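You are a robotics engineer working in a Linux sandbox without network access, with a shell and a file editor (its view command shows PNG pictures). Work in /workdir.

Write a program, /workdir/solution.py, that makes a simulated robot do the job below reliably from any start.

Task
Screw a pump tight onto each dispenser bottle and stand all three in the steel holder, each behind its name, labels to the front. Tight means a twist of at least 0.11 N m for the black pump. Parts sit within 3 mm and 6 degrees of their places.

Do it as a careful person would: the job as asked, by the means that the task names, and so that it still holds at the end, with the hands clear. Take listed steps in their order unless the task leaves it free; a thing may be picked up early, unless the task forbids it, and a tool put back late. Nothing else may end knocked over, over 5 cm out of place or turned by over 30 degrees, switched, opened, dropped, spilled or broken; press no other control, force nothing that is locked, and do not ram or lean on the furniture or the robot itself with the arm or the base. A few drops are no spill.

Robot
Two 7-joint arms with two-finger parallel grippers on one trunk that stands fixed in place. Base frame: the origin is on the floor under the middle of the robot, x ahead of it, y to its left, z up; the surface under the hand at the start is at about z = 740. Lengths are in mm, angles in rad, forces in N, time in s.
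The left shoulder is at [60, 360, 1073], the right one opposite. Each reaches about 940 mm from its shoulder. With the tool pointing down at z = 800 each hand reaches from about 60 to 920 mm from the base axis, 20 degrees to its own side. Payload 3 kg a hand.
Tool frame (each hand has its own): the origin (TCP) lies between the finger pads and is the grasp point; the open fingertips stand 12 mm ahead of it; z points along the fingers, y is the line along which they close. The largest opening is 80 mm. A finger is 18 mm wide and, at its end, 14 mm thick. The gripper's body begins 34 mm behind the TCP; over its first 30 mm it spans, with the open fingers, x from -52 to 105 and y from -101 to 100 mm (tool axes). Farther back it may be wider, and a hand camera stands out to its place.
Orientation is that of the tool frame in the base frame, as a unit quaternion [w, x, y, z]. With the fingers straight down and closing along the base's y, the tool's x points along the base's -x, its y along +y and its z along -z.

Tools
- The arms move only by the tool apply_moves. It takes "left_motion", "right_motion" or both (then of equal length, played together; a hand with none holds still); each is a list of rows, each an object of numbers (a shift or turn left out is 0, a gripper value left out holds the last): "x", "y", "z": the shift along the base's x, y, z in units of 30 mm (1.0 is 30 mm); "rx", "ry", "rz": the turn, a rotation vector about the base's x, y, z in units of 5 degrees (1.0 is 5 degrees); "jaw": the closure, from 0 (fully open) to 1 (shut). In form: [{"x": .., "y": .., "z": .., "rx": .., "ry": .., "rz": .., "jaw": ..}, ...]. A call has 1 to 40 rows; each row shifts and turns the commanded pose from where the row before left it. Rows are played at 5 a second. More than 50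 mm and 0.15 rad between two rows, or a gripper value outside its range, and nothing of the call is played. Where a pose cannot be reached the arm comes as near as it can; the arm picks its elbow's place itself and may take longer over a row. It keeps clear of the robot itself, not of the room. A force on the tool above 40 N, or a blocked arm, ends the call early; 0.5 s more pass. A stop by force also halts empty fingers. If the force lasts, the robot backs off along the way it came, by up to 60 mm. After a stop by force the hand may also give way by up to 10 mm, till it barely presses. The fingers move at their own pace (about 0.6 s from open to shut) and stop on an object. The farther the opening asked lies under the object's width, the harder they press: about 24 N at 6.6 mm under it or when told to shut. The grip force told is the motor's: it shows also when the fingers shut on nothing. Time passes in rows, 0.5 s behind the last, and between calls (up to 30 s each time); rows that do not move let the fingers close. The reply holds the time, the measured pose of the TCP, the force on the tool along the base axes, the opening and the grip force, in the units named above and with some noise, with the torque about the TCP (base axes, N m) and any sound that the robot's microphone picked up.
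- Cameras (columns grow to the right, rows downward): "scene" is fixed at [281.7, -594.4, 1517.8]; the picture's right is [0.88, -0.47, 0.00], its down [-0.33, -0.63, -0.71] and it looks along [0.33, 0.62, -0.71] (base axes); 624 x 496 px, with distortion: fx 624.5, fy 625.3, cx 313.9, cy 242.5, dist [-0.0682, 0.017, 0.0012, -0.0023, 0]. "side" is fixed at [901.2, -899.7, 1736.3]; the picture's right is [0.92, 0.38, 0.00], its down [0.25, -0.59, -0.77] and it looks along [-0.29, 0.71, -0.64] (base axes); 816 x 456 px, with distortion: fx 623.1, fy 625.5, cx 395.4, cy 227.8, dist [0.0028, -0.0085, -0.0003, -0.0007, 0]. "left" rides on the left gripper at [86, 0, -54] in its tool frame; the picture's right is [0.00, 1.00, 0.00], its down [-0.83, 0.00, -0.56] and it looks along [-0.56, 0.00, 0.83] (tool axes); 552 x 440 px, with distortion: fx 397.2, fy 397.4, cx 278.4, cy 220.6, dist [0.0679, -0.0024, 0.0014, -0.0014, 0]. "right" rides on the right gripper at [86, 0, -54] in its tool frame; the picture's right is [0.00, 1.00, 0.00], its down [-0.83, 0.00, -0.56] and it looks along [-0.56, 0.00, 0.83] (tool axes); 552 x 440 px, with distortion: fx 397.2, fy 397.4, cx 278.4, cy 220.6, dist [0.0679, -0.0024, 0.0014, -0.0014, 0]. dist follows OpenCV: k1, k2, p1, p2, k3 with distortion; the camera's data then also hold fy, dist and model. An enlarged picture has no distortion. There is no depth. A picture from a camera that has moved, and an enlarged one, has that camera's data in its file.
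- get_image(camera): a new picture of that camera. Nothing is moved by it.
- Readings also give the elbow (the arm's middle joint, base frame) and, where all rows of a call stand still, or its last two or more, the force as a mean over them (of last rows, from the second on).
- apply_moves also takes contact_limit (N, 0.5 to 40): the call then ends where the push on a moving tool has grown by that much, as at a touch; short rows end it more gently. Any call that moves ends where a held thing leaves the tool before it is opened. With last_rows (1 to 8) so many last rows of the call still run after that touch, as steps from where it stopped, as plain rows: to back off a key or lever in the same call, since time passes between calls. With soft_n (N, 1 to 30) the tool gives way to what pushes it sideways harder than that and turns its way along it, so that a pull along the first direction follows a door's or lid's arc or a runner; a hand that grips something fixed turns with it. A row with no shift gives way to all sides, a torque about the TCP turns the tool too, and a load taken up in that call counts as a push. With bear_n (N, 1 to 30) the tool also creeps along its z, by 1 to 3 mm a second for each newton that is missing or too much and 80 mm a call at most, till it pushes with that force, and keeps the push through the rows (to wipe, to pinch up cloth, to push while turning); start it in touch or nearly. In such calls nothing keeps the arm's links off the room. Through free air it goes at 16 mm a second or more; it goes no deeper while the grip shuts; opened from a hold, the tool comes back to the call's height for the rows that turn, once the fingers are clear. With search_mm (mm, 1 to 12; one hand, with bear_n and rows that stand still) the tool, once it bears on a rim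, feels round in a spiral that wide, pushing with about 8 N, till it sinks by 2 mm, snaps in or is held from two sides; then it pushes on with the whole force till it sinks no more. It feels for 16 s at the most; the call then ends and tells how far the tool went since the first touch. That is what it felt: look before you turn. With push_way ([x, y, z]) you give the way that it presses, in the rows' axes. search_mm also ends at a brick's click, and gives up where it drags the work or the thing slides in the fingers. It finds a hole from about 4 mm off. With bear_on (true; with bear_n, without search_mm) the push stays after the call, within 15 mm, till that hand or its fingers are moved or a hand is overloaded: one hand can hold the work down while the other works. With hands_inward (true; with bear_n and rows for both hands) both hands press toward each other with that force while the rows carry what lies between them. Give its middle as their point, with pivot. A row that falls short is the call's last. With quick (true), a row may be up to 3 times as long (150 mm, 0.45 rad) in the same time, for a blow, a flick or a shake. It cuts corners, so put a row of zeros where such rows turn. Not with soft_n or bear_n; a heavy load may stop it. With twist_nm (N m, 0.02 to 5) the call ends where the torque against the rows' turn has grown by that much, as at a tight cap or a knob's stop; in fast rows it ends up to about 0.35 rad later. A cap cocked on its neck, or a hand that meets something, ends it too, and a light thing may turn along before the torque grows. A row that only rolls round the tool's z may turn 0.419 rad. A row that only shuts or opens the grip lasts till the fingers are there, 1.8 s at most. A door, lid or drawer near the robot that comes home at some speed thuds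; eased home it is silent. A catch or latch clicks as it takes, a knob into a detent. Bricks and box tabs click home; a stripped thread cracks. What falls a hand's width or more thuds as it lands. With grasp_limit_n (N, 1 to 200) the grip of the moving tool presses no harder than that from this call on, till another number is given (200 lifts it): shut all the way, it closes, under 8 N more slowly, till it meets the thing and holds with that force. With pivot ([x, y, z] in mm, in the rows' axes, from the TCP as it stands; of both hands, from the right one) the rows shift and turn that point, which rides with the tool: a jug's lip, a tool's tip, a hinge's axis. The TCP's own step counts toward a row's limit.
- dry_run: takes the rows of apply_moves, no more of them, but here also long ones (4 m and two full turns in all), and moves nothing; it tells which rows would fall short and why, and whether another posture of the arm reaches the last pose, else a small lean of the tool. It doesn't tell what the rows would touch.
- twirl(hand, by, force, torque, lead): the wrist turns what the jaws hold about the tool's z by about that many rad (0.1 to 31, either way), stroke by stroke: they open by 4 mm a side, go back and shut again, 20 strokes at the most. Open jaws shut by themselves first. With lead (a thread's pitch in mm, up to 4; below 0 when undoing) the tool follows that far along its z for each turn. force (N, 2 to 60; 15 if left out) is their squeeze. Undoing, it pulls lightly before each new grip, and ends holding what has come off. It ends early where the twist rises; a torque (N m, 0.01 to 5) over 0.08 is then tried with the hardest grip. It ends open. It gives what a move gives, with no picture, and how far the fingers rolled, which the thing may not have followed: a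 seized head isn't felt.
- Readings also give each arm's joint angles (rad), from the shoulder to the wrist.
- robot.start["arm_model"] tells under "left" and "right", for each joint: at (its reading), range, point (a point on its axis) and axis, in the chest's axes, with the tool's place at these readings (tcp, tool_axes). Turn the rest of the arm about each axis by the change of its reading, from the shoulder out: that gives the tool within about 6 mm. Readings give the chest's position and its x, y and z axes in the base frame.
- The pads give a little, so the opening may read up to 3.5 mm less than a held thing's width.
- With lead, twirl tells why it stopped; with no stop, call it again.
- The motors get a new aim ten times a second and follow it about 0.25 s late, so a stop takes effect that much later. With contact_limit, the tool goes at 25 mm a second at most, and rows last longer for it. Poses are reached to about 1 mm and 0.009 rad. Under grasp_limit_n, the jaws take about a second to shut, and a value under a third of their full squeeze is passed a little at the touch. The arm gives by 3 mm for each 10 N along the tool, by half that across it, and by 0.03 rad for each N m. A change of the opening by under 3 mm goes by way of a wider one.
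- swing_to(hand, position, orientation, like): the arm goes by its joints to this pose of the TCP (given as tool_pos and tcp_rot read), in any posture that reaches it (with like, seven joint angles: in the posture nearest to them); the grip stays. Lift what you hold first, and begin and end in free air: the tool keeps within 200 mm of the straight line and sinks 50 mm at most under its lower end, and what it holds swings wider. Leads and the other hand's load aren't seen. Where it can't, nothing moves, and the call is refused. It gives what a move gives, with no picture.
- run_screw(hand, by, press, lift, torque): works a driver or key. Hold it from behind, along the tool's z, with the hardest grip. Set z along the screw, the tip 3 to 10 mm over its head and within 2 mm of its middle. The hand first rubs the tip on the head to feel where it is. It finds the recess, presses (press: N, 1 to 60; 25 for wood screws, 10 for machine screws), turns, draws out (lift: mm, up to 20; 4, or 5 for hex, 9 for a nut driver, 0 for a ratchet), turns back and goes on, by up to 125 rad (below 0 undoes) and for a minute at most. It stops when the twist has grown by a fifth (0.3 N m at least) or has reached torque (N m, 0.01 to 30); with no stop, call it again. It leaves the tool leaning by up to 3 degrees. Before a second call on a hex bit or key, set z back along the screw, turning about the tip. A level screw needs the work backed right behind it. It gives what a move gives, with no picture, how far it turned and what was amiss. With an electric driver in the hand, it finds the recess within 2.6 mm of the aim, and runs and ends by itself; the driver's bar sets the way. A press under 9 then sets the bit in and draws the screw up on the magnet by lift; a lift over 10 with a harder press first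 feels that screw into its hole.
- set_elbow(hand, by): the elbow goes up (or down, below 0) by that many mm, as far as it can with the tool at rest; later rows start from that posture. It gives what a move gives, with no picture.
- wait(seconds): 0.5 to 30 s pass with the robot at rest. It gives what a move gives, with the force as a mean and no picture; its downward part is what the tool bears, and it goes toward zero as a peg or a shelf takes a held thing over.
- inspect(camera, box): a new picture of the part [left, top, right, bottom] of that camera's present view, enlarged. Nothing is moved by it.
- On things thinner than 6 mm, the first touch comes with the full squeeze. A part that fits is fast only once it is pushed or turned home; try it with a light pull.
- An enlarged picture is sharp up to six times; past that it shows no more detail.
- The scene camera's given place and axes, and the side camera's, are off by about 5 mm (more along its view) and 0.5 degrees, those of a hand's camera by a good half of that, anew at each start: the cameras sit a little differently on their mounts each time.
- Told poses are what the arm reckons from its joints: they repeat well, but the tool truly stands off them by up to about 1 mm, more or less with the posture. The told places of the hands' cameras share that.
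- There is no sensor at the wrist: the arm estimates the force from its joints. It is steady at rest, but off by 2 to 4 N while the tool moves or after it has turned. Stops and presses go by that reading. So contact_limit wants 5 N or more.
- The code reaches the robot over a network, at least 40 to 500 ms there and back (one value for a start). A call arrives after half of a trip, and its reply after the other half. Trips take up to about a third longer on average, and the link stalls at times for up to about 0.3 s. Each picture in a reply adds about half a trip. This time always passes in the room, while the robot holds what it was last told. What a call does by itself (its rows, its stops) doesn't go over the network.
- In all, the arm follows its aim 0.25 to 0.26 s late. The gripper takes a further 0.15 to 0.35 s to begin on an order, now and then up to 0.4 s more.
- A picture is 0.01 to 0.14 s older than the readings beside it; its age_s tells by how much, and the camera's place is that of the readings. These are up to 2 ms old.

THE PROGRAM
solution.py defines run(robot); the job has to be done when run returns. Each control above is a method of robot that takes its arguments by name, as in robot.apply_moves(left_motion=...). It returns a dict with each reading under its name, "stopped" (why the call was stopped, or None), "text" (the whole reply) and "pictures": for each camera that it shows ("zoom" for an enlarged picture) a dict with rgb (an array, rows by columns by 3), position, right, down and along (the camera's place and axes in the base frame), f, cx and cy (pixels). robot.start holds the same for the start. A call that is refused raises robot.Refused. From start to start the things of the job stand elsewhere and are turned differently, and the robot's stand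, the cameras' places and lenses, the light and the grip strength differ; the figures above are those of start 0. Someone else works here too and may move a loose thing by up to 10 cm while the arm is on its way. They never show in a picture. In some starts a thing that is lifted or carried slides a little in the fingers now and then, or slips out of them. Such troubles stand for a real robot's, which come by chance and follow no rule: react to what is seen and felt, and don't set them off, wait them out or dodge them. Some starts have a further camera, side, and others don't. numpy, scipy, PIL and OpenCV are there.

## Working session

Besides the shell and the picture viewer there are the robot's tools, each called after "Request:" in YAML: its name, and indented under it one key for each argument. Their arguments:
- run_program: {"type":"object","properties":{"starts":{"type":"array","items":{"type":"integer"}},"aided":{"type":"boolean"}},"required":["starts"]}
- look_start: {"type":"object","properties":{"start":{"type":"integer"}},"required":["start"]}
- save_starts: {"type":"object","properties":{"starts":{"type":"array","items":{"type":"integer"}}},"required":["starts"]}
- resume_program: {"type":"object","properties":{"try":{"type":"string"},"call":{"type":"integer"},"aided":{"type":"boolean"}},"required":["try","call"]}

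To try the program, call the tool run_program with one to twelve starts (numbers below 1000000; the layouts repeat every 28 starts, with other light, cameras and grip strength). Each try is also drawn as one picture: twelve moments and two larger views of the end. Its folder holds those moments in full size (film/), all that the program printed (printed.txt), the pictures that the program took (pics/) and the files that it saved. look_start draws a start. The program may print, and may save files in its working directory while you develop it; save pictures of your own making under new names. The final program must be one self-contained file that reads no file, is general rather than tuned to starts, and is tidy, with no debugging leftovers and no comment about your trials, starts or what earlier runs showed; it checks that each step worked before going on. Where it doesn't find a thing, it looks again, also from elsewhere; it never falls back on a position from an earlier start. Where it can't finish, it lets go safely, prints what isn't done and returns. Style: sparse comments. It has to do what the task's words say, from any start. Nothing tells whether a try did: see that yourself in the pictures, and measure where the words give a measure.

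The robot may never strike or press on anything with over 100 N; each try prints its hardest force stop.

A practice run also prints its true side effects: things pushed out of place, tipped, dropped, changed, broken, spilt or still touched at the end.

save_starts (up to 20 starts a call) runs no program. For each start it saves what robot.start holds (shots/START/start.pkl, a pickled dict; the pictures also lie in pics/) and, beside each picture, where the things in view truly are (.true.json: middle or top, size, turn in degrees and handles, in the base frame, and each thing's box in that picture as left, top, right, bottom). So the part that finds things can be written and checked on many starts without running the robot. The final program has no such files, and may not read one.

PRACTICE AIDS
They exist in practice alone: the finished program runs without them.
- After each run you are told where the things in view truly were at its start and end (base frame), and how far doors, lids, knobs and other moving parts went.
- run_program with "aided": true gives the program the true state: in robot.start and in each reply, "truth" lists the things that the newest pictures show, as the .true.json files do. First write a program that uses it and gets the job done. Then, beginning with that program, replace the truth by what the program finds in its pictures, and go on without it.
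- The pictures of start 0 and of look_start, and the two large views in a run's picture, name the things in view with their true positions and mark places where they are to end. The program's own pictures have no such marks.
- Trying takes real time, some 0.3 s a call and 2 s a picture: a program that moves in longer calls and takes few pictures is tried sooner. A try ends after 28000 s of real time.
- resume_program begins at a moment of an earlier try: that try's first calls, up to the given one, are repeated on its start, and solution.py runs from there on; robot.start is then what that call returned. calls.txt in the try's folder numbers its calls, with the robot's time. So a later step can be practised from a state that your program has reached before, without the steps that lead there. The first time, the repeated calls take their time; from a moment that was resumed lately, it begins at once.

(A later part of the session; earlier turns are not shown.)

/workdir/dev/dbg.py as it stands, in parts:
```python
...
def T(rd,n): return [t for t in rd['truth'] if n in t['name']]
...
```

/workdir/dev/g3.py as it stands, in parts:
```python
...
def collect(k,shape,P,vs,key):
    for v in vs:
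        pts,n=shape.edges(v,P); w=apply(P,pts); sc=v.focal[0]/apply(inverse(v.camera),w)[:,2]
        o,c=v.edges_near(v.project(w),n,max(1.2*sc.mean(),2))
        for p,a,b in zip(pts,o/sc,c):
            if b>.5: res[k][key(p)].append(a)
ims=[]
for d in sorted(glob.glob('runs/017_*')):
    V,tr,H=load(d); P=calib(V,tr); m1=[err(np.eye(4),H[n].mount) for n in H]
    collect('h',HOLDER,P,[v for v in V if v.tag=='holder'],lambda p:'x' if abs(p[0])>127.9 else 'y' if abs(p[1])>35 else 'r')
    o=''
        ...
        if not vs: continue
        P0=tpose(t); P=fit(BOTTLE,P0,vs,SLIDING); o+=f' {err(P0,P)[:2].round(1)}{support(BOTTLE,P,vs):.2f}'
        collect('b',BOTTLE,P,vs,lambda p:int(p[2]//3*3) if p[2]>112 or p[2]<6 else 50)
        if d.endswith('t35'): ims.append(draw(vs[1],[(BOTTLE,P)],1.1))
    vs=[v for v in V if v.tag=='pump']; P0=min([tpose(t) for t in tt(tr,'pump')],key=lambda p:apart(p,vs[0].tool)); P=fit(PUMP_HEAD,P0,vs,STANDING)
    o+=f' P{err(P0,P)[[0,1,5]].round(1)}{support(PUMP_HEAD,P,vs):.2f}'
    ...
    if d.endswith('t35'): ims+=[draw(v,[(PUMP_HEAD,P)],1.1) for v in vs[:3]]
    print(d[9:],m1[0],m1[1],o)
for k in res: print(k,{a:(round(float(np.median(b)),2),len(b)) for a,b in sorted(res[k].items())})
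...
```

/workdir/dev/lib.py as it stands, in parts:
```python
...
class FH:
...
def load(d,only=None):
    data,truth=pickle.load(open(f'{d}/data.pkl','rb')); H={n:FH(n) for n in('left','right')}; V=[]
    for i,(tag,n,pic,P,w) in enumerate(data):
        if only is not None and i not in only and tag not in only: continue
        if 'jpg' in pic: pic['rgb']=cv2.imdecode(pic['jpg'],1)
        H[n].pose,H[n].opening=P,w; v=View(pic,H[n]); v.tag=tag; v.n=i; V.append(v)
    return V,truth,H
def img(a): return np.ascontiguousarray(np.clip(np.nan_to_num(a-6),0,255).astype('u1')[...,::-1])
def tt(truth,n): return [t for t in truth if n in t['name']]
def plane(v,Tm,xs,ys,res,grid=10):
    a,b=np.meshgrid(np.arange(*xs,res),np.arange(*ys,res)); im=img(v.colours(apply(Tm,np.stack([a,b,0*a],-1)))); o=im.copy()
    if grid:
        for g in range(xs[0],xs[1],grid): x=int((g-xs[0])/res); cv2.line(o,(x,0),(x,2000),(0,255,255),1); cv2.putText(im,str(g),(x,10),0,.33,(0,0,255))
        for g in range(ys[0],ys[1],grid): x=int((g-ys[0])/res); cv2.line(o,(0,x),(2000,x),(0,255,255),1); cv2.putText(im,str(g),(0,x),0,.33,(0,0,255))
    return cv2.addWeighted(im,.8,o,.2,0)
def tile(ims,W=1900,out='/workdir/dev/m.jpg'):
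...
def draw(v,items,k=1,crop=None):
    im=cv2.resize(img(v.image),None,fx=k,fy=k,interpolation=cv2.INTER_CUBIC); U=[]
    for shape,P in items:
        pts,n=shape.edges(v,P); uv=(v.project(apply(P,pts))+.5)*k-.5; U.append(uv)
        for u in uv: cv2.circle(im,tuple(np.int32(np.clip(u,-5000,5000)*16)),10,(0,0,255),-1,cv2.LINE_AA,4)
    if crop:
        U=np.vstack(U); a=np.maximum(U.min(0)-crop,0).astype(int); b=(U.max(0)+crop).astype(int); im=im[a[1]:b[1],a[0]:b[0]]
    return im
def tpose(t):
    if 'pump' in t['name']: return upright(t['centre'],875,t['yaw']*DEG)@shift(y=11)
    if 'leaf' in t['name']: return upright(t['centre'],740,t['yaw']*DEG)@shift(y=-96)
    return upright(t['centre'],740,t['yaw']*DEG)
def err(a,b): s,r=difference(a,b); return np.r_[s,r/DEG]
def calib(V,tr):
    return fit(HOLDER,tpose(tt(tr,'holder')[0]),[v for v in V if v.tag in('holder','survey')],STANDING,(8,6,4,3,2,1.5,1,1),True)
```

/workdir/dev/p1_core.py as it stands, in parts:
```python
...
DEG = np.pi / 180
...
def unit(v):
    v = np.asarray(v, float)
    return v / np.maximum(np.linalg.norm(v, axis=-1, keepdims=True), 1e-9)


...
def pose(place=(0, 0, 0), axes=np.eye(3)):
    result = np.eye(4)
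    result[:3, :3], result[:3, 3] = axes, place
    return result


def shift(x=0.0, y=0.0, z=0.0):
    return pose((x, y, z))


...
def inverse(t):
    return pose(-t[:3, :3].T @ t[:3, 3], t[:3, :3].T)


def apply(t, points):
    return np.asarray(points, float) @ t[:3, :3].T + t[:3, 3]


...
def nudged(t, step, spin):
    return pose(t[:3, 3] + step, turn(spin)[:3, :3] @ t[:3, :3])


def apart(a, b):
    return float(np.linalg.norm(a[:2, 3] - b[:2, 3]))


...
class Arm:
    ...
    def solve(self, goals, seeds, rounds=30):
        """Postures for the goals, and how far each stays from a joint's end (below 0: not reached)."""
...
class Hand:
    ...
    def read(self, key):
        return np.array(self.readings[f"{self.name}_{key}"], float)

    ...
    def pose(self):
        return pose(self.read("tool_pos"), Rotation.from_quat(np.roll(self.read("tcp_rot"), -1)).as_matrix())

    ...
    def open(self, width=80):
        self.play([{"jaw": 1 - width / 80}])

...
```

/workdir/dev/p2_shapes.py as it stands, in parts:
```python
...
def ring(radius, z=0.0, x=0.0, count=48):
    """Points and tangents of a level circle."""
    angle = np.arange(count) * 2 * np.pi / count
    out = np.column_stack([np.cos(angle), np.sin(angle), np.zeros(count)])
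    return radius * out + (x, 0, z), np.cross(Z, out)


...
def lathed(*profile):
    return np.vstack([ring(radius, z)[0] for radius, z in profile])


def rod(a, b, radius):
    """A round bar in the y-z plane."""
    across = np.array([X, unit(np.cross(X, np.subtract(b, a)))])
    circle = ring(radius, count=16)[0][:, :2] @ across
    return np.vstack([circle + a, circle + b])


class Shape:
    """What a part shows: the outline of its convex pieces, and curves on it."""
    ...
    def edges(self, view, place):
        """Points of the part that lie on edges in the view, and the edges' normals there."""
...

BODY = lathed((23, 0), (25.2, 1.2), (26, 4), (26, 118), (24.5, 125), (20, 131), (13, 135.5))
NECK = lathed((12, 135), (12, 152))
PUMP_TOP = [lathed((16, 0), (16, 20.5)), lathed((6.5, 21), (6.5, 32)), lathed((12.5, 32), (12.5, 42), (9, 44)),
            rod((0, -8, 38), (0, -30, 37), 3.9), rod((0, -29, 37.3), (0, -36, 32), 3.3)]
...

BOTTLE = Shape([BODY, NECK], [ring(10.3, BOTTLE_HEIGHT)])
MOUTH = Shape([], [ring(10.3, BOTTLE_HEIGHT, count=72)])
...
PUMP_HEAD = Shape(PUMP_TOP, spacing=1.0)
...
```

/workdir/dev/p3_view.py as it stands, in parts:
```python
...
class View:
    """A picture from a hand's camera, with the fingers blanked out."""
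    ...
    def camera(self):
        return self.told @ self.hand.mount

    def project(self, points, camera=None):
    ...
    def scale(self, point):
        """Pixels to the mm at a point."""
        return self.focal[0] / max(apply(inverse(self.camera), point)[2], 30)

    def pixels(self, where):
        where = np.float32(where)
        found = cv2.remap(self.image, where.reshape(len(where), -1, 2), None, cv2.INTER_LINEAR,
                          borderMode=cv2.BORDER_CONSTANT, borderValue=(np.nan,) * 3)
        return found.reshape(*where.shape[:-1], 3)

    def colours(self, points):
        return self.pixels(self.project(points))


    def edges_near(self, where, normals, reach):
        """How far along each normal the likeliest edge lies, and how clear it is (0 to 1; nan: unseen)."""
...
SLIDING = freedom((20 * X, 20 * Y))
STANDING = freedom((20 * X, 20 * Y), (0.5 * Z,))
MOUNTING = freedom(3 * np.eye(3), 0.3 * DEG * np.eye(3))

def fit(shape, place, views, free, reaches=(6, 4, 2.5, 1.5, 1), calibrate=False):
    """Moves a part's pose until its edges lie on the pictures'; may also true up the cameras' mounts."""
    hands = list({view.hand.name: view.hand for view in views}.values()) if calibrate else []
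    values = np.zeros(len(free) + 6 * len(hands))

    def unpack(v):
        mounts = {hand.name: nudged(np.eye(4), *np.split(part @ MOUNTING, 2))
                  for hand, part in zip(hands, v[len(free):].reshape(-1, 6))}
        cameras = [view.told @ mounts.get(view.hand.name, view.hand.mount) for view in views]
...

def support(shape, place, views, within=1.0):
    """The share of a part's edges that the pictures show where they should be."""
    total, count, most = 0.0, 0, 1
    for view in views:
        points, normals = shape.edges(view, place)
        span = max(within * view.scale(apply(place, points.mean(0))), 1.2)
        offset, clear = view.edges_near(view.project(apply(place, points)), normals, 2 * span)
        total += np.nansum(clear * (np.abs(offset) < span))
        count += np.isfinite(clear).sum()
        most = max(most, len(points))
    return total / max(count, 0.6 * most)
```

View /workdir/dev/m.jpg

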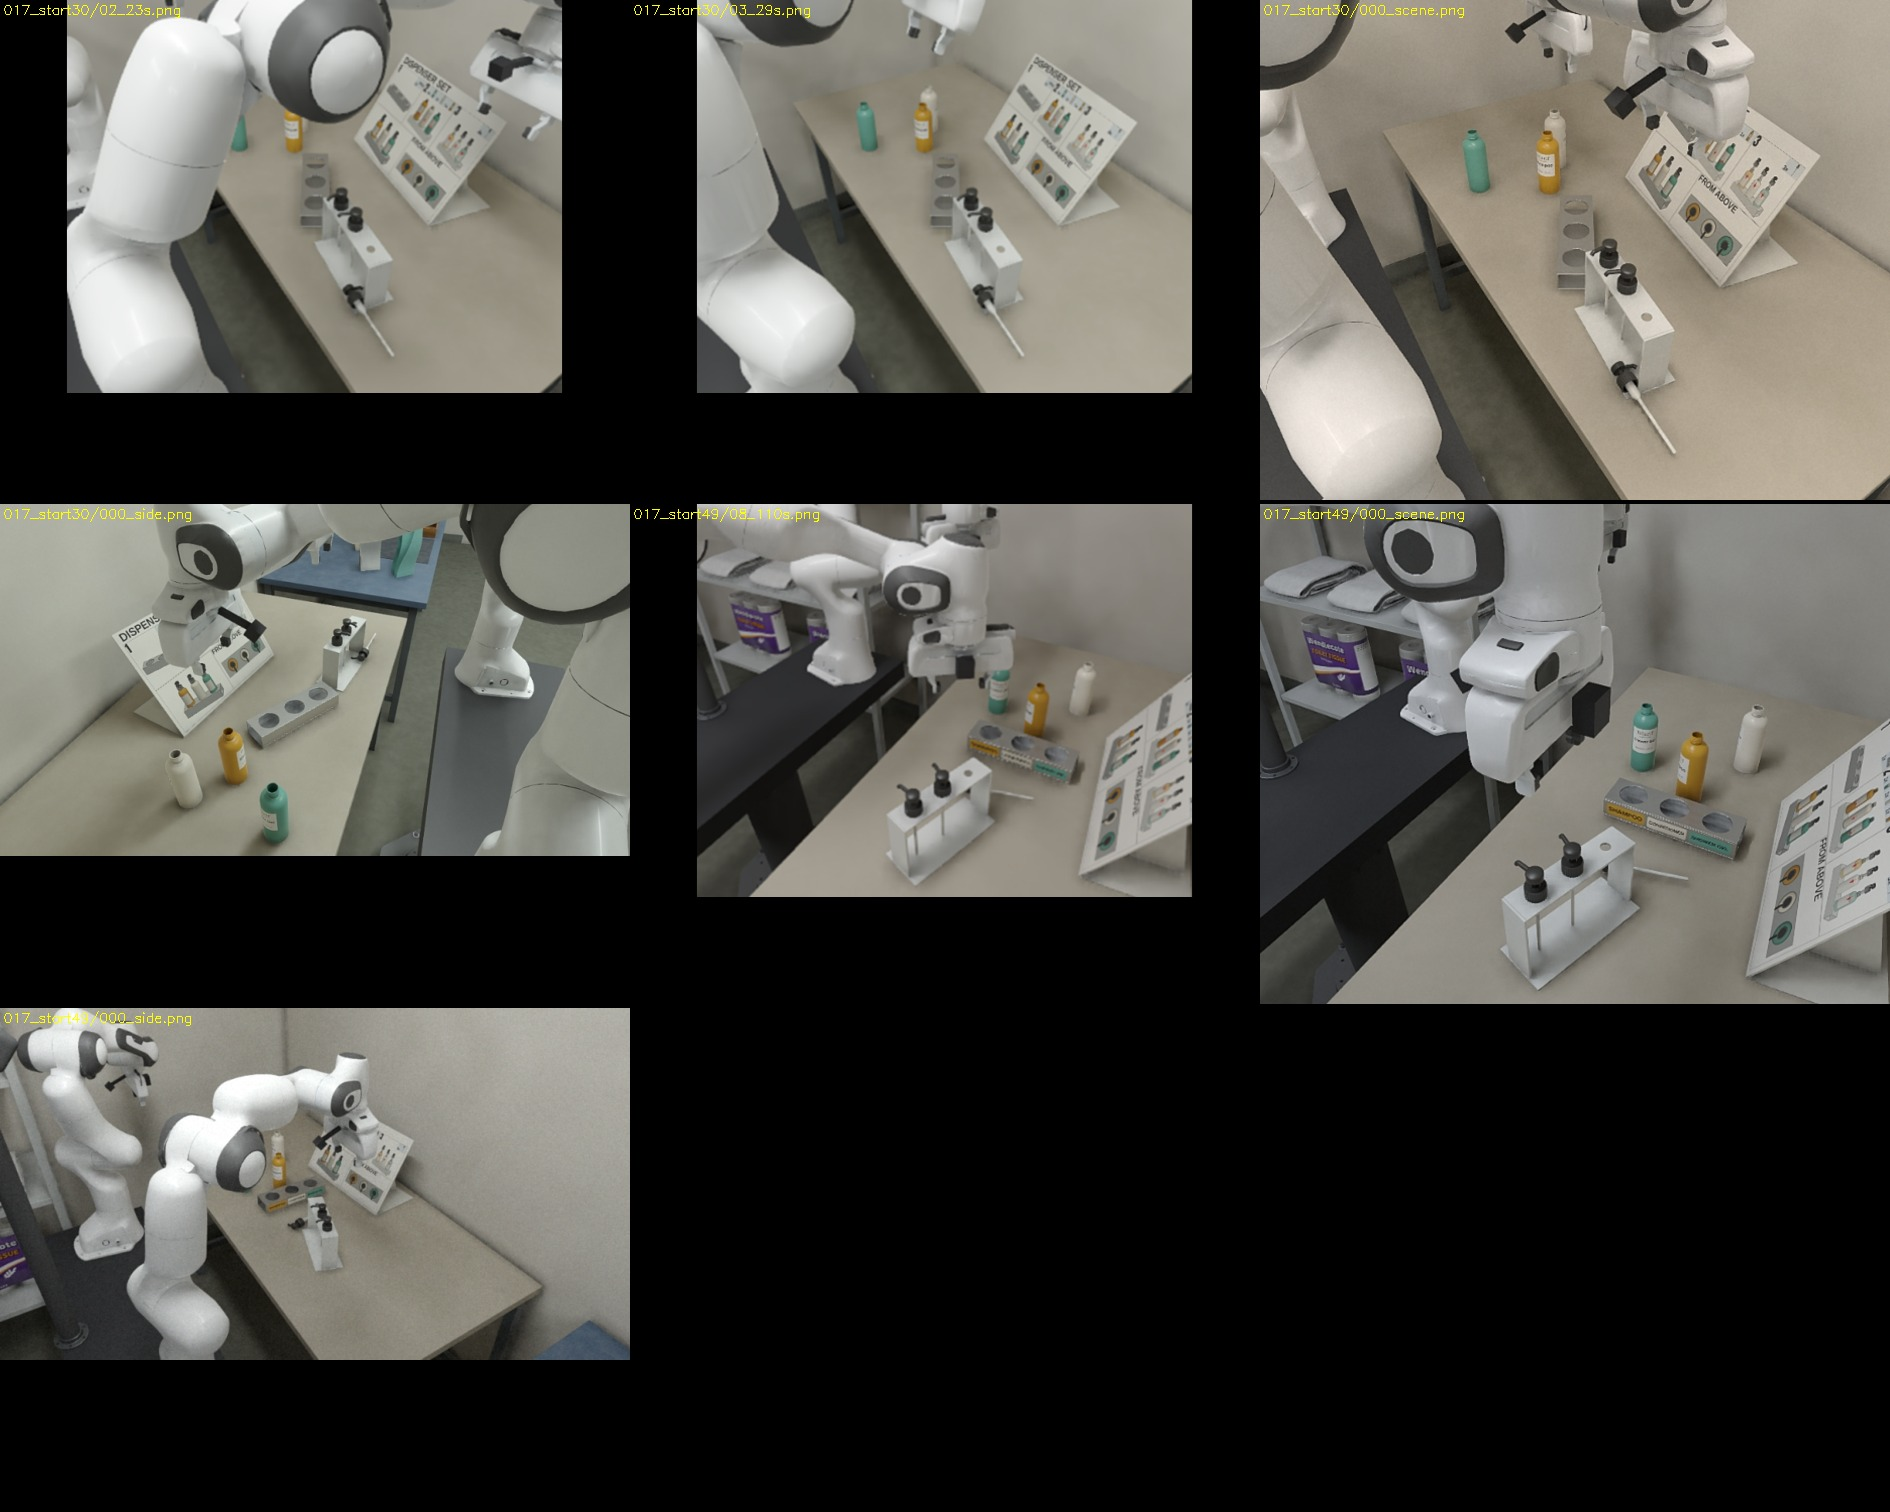

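```bash
cd /workdir; cat > dev/g4.py <<'E'
exec(open('/workdir/dev/lib.py').read())
import json
ims=[]
def mk(f):
    p=json.load(open(f+'.json')); p['rgb']=cv2.imread(f+'.png')[...,::-1]; h=FH('x'); h.pose=shift(z=-5000); h.opening=0
    p.setdefault('f',p.get('fx')); v=View.__new__(View); v.hand=h; v.focal=np.array([p['f'],p.get('fy',p['f'])]); v.centre=np.array([p['cx'],p['cy']]); v.lens=p['dist']
    v.told=pose(p['position'],np.c_[p['right'],p['down'],p['along']]); v.image=np.float32(p['rgb'])+6; return v
for f in ['runs/017_start49/pics/000_scene','runs/017_start49/pics/000_side','shots/2/pics/000_scene','shots/2/pics/000_side','shots/21/pics/000_scene','shots/21/pics/000_side']:
    ims.append(plane(mk(f),shift(z=740),(-700,700),(-100,1100),2.3,100))
tile(ims)
E
python dev/g4.py || cat shots/2/pics/000_scene.json
```

```text
(no output)
```

View /workdir/dev/m.jpg

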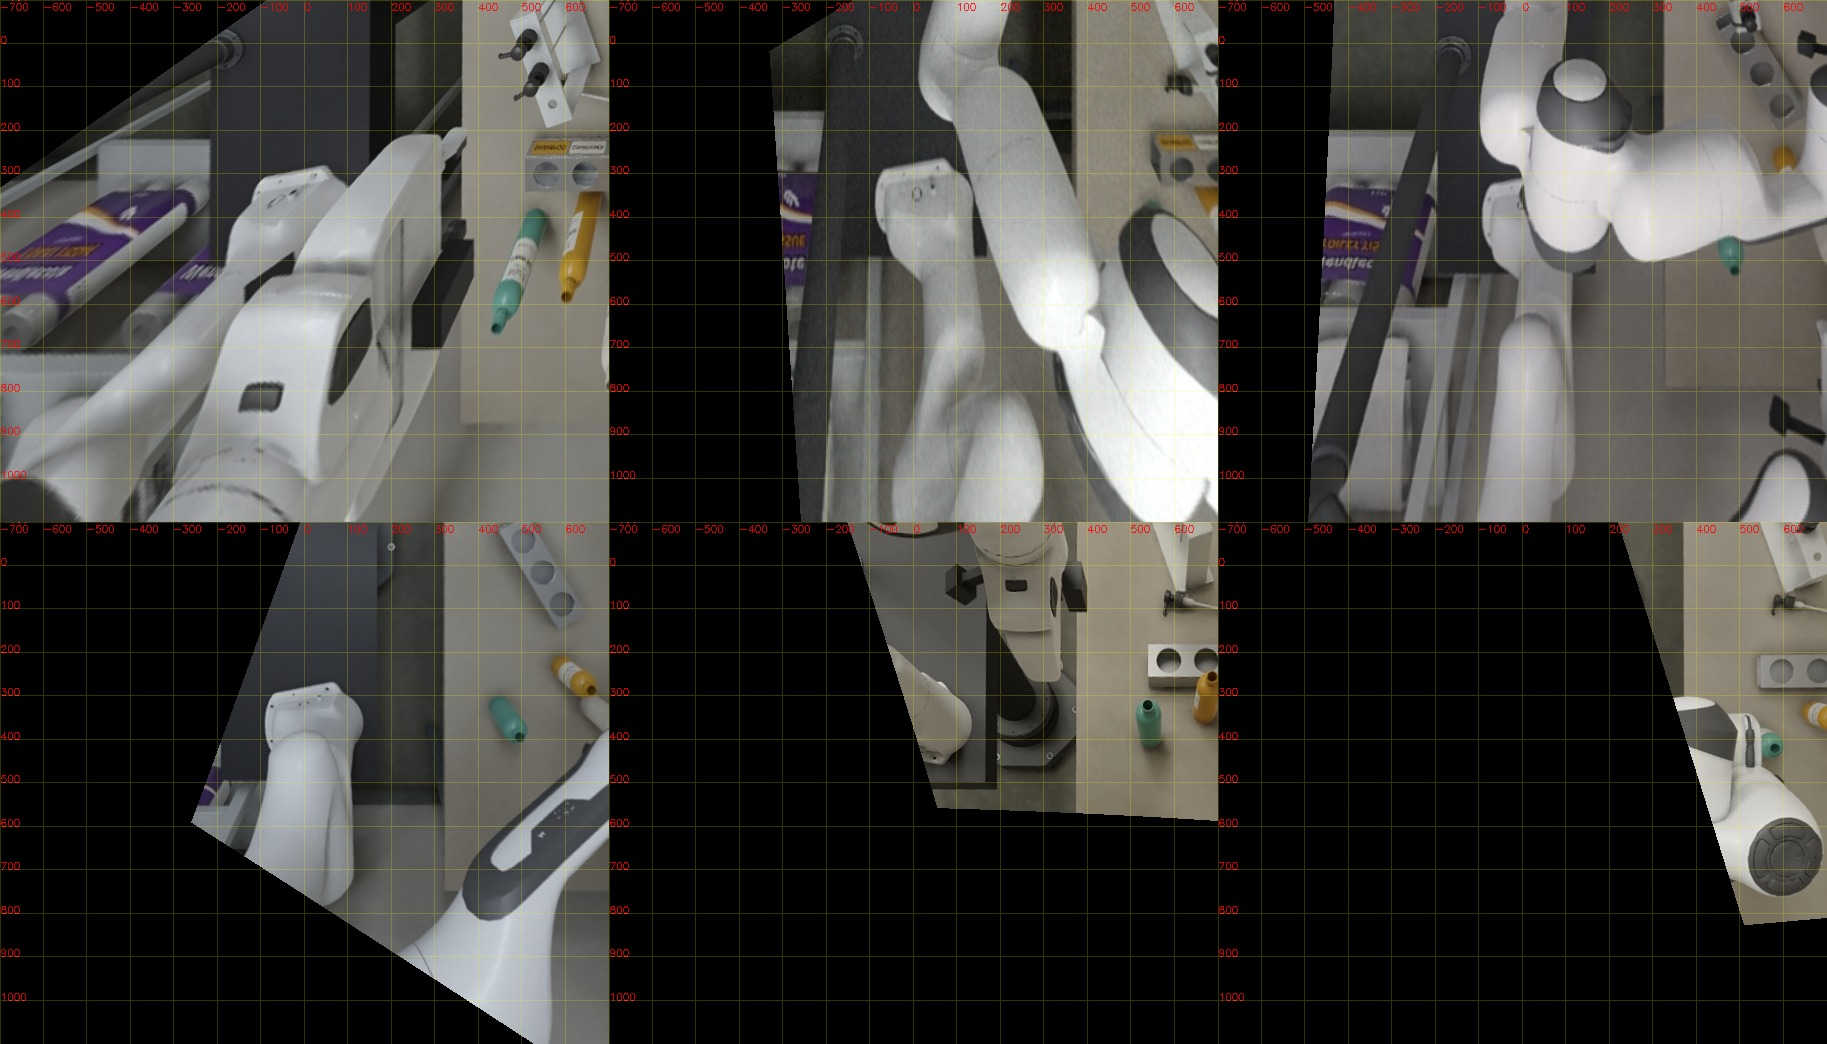

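```bash
cd /workdir; python - <<'E'
s=open('dev/p3_view.py').read()
a=s.index('def fit(shape'); b=s.index('def support(')
s=s[:a]+'''def fit(shape, place, views, free, reaches=(6, 4, 2.5, 1.5, 1), doubt=0.0):
    """Moves a part's pose until its edges lie on those of one hand's pictures.

    With a doubt (up to 1) the way that the camera sits on its mount is trued up as well.
    """
    hand = views[0].hand
    first_mount = hand.mount
    values = np.zeros(len(free) + 6 * bool(doubt))

    def unpack(v):
        mount = nudged(first_mount, *np.split(doubt * v[len(free):] @ MOUNTING, 2)) if doubt else first_mount
        return nudged(place, *np.split(v[:len(free)] @ free, 2)), mount

    def misses(v, matches):
        now, mount = unpack(v)
        return np.concatenate([((view.project(apply(now, points), view.told @ mount) - found) * normals).sum(1) / spread
                               for view, (points, normals, found, spread) in zip(views, matches)])

    for reach in reaches:
        now, hand.mount = unpack(values)
        matches, weights = [], []
        for view in views:
            points, normals = shape.edges(view, now)
            where = view.project(apply(now, points))
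            span = max(reach * view.scale(apply(now, points.mean(0))), 1.5)
            offset, clear = view.edges_near(where, normals, span)
            matches.append((points, normals, where + offset[:, None] * normals, 0.4 * span))
            weights.append(np.nan_to_num(clear))
        miss = misses(values, matches)
        slopes = np.column_stack([(misses(values + 1e-3 * e, matches) - miss) / 1e-3 for e in np.eye(len(values))])
        step = np.zeros(len(values))
        for _ in range(6):
            weight = np.concatenate(weights) / (1 + (miss + slopes @ step) ** 2) ** 1.5 / 4
            step = -np.linalg.solve(slopes.T * weight @ slopes + np.eye(len(values)), slopes.T * weight @ miss + values)
        values += step
    now, hand.mount = unpack(values)
    return now


'''+s[b:]
s=s.replace("return self.pixels(self.project(points))\n\n\n","return self.pixels(self.project(points))\n\n")
open('dev/p3_view.py','w').write(s)
s=open('dev/p2_shapes.py').read()
s=s.replace("ring(10.3,","ring(9.6,").replace("(26, 118), (24.5, 125), (20, 131)","(26, 118), (25.6, 122), (24.7, 125), (23, 128), (20, 131)")
s=s.replace("lathed((16, 0), (16, 20.5))","lathed((15.65, 0), (15.65, 19.5))").replace("lathed((12.5, 32), (12.5, 42), (9, 44))","lathed((12, 32), (12, 42), (9.5, 44))")
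open('dev/p2_shapes.py','w').write(s)
s=open('dev/g3.py').read()
s=s.replace("P=calib(V,tr); m1=[err(np.eye(4),H[n].mount) for n in H]","m1=[]").replace("    collect('h'","    #")
s=s.replace("P=fit(BOTTLE,P0,vs,SLIDING);","H['left'].mount=np.eye(4); P=fit(BOTTLE,P0,vs,SLIDING,(10,8,6,4,2.5,1.5,1,.7),1); m1.append(err(np.eye(4),H['left'].mount));")
s=s.replace("P=fit(PUMP_HEAD,P0,vs,STANDING)","P=fit(PUMP_HEAD,P0,vs,STANDING,(10,8,6,4,2.5,1.5,1,.7),1); M.append(np.r_[m1[0],err(np.eye(4),H['right'].mount)])")
s=s.replace("print(d[9:],m1[0],m1[1],o)","print(d[9:],m1[0],np.std(m1,0)[:3],M[-1][6:],o)").replace("ims=[]","ims=[]; M=[]")
s=s.replace("lambda p:int(p[2]//3*3) if","lambda p:200 if np.hypot(*p[:2])<11 else int(p[2]//3*3) if")
s=s.replace("        if d.endswith('t35'): ims.append(draw(vs[1],[(BOTTLE,P)],1.1))\n","""        if d[-2:] in('35','29','40'):
            a,z=np.meshgrid(np.arange(-180,180,.6)*DEG,np.arange(115,30,-.4)); n=np.stack([np.sin(a),-np.cos(a),0*a],-1); w=apply(P,26*n+z[...,None]*Z)
            k=np.argmax([n@P[:3,:3].T@unit(v.camera[:3,3]-P[:3,3]) for v in vs],0); im=img(np.choose(k[...,None],[v.colours(w) for v in vs])); im[:,300]=(0,0,255); ims.insert(0,im)
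""")
s+="print(np.mean(M,0),np.std(M,0))\n"
open('dev/g3.py','w').write(s)
E
python dev/g3.py
```

```text
start29 [-0.79 -0.23  0.3  -0.38  0.28  0.26] [0.06 0.2  0.55] [-0.18 -1.02  2.73 -0.03  0.06  0.05]  [ 0.4 -0.4]0.93 [ 0.5 -0.6]0.92 [ 0.6 -0.1]0.90 P[0.8 0.6 0.3]0.75
start30 [ 0.58 -0.96  3.42 -0.29 -0.11 -0.09] [0.09 0.18 0.5 ] [ 0.36  0.63 -2.18 -0.06 -0.07 -0.07]  [0.4 0. ]0.94 [-0.2  0.8]0.93 [-0.3  0.1]0.91 P[-0.4  1.  -0.4]0.74
start34 [-1.39  0.5  -0.72 -0.14  0.17  0.12] [0.15 0.35 0.45] [ 0.92  0.73 -1.48  0.08 -0.04 -0.05]  [-0.3  0.2]0.93 [-0.   0.3]0.94 [-0.   0.1]0.91 P[ 0.9 -1.   0. ]0.77
start35 [-3.62 -1.16 -1.11 -0.15 -0.    0.09] [0.05 0.29 0.56] [ 1.36  0.39 -0.13 -0.02 -0.15 -0.13]  [0.  0.5]0.94 [-0.6  0.2]0.94 [0.1 0.8]0.91 P[-1.4  1.4  0.1]0.75
start38 [-3.58 -0.71 -3.72 -0.28  0.05  0.08] [0.1  0.13 0.37] [ 1.65  0.53  3.04 -0.07 -0.17 -0.14]  [ 0.2 -0.4]0.93 [-0.3 -0.3]0.92 P[ 0.7 -0.6  0.2]0.76
start39 [-1.02 -1.16 -0.4  -0.06 -0.04 -0.01] [0.06 0.03 0.5 ] [ 0.77  1.97  0.95 -0.04  0.01  0.01]  [ 0.7 -0.5]0.93 [ 0.3 -0.5]0.92 P[-0.4 -0.6 -0.7]0.76
start40 [-1.72 -2.04 -2.18 -0.41 -0.    0.06] [0.02 0.17 0.52] [ 0.9  -0.75 -7.49  0.03  0.2   0.13]  [ 0.7 -0.3]0.92 [0.6 0.2]0.94 [ 0.6 -0.7]0.91 P[ 0.3 -1.1  0.4]0.76
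start43 [ 1.01 -2.16 -0.41 -0.35 -0.04 -0.09] [0.15 0.39 0.61] [-2.21  1.63  0.54 -0.13 -0.01  0.04]  [-0.4 -0.6]0.94 [ 0.4 -1.4]0.92 [ 0.5 -0.8]0.91 P[ 0.7 -0.5 -0.2]0.77
start47 [ 0.88 -3.03 -6.1   0.12 -0.16 -0.17] [0.1  0.35 0.81] [ 0.    3.04  0.82 -0.15 -0.03 -0.04]  [ 0.1 -0.1]0.93 [0.4 0.4]0.92 [0.3 0.2]0.90 P[-0.2  1.4 -0.6]0.77
start49 [ 1.89 -1.47  3.65 -0.33 -0.01 -0.04] [0.1  0.09 0.18] [ 0.82  2.63 -3.42 -0.16 -0.02 -0.04]  [-0.  -0.1]0.93 [-0.1  0.3]0.93 [-0.6  0.3]0.92 P[-1.3 -0.6 -0.8]0.75
start54 [-0.47 -0.2  -2.47 -0.25 -0.24 -0.15] [0.07 0.35 0.63] [-0.13 -0.62 -8.41  0.03 -0.03 -0.02]  [-0.8  0.8]0.93 [-1.3  1.4]0.93 [-0.9  0.6]0.93 P[ 0.3 -0.   0. ]0.77
start55 [-0.23 -0.97 -3.54 -0.43 -0.01 -0.05] [0.01 0.32 0.8 ] [ 0.34 -2.02  0.23  0.01 -0.   -0.  ]  [ 0.3 -0.4]0.93 [-0.1 -0.4]0.92 P[ 0.3 -1.2 -0.2]0.77
b {3: (-0.05, 3607), 50: (0.07, 11071), 111: (0.05, 230), 114: (0.04, 288), 117: (-0.04, 707), 120: (-0.18, 1205), 123: (0.16, 1427), 126: (0.05, 904), 150: (-0.16, 2195), 200: (0.15, 6336)}
p {(0, 0): (-0.01, 1695), (0, 3): (-0.05, 267), (0, 6): (-0.04, 266), (0, 9): (0.0, 269), (0, 12): (0.06, 266), (0, 15): (0.08, 245), (0, 18): (-1.1, 864), (0, 30): (-0.05, 101), (0, 33): (0.02, 293), (0, 36): (0.15, 246), (0, 39): (0.2, 364), (0, 42): (-0.0, 1767), (1, 16): (-0.28, 243), (1, 20): (-0.23, 297), (1, 24): (-0.21, 315), (1, 28): (-0.03, 285), (1, 32): (0.09, 320), (1, 36): (-0.3, 313)}
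h {}
[-0.7  -1.13 -1.11 -0.25 -0.01  0.    0.38  0.6  -1.23 -0.04 -0.02 -0.02] [1.65 0.92 2.69 0.15 0.13 0.12 0.95 1.47 3.49 0.07 0.09 0.07]
```

View /workdir/dev/m.jpg

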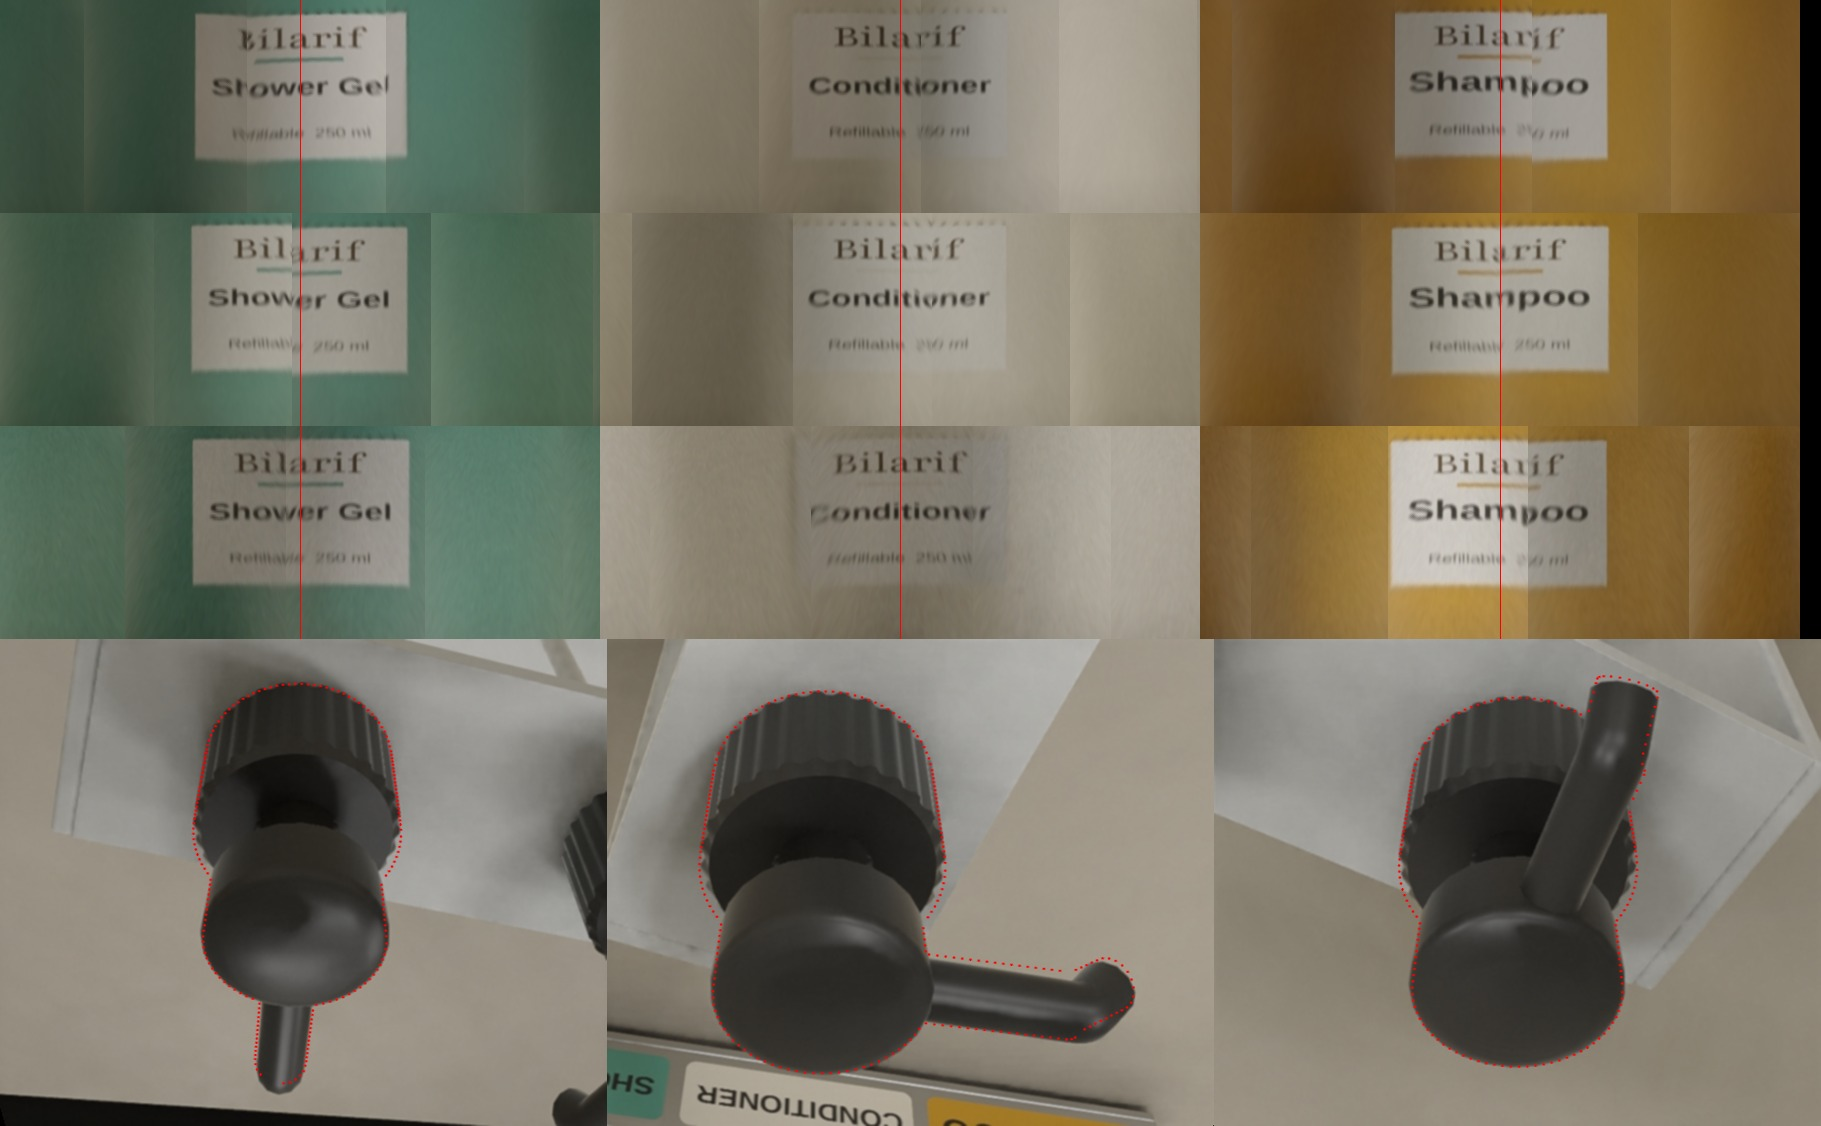

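```bash
cd /workdir; cat > dev/g4.py <<'E'
exec(open('/workdir/dev/lib.py').read())
def pump(p): return Shape([lathed((p[0],p[10]),(p[0],p[1])),lathed((6.5,21),(6.5,32)),lathed((p[2],32),(p[2],42),(p[3],44)),rod((0,-8,p[4]),(0,-30,p[5]),p[6]),rod((0,-30,p[5]),(0,p[7],p[8]),p[9])],spacing=1.)
def bottle(p): return Shape([lathed((23,0),(25.2,1.2),(26,p[4]),(26,118),(p[5],122),(p[6],125),(23,128),(20,131),(13,135.5)),lathed((12,135),(p[0],p[1]))],[ring(p[2],p[3])])
def cost(shape,P,vs):
    t=0;n=0
    for v in vs:
        pts,nn=shape.edges(v,P); w=apply(P,pts); sc=v.focal[0]/apply(inverse(v.camera),w)[:,2]
        o,c=v.edges_near(v.project(w),nn,max(1.*sc.mean(),2)); t+=np.nansum(c/(1+(o/sc/.25)**2)); n+=len(o)
    return t/n
D=[load(d,{'pump','shampoo dispenser bottle'}) for d in sorted(glob.glob('runs/017_*'))[:6]]
for mk,p,tag,free in ((pump,[15.65,17.5,12.1,9.5,38.5,37.7,3.7,-36,32.5,3.3,0],'pump',STANDING),(bottle,[11.8,152,9.5,152,4,25.4,24.8],'shampoo dispenser bottle',SLIDING)):
    p=np.array(p,float)
    for it in range(4):
        S=[];M=[]
        for V,tr,H in D:
            vs=[v for v in V if v.tag==tag]; P0=min([tpose(t) for t in tt(tr,tag)],key=lambda p:apart(p,vs[0].tool)); vs[0].hand.mount=np.eye(4)
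            S.append((fit(mk(p),P0,vs,free,(10,8,6,4,2.5,1.5,1,.7),1),vs)); M.append(err(np.eye(4),vs[0].hand.mount))
        f=lambda p:np.mean([cost(mk(p),P,vs) for P,vs in S]); best=f(p)
        for i in range(len(p)):
            for s in (.5,-.5,.15,-.15):
                q=p.copy(); q[i]+=s; c=f(q)
                if c>best+.001: best,p=c,q; break
        print(tag,round(best,3),p,np.mean(M,0))
E
time python dev/g4.py
```

```text
pump 0.612 [ 15.65  17.    12.1   10.    38.    37.7    3.55 -35.5   32.65   3.3    0.  ] [ 0.78  0.24  0.02 -0.16 -0.05 -0.04]
pump 0.633 [ 15.65  16.5   12.1   10.    38.15  37.85   3.55 -35.5   32.8    3.3    0.  ] [ 0.8   0.13  0.23 -0.2  -0.06 -0.05]
pump 0.638 [ 15.65  16.5   12.1   10.    38.15  37.85   3.55 -35.5   32.95   3.3    0.  ] [ 0.79  0.41  0.27 -0.09 -0.06 -0.05]
pump 0.642 [ 15.65  16.5   12.1   10.    38.15  38.     3.55 -35.5   32.95   3.45   0.  ] [ 0.78  0.52  0.32 -0.05 -0.05 -0.05]
shampoo dispenser bottle 0.696 [ 11.8  152.15   9.35 152.     4.    24.9   24.8 ] [-1.67 -0.46 -0.14 -0.16  0.06  0.08]
shampoo dispenser bottle 0.706 [ 11.65 152.3    9.35 152.     4.    24.9   24.8 ] [-1.7  -0.18  0.21 -0.07  0.07  0.08]
shampoo dispenser bottle 0.706 [ 11.65 152.3    9.35 152.     4.    24.9   24.8 ] [-1.7  -0.19  0.21 -0.07  0.07  0.07]
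shampoo dispenser bottle 0.706 [ 11.65 152.3    9.35 152.     4.    24.9   24.8 ] [-1.7  -0.19  0.21 -0.07  0.07  0.07]
real	0m30.314s
user	0m30.261s
sys	0m0.113s
```

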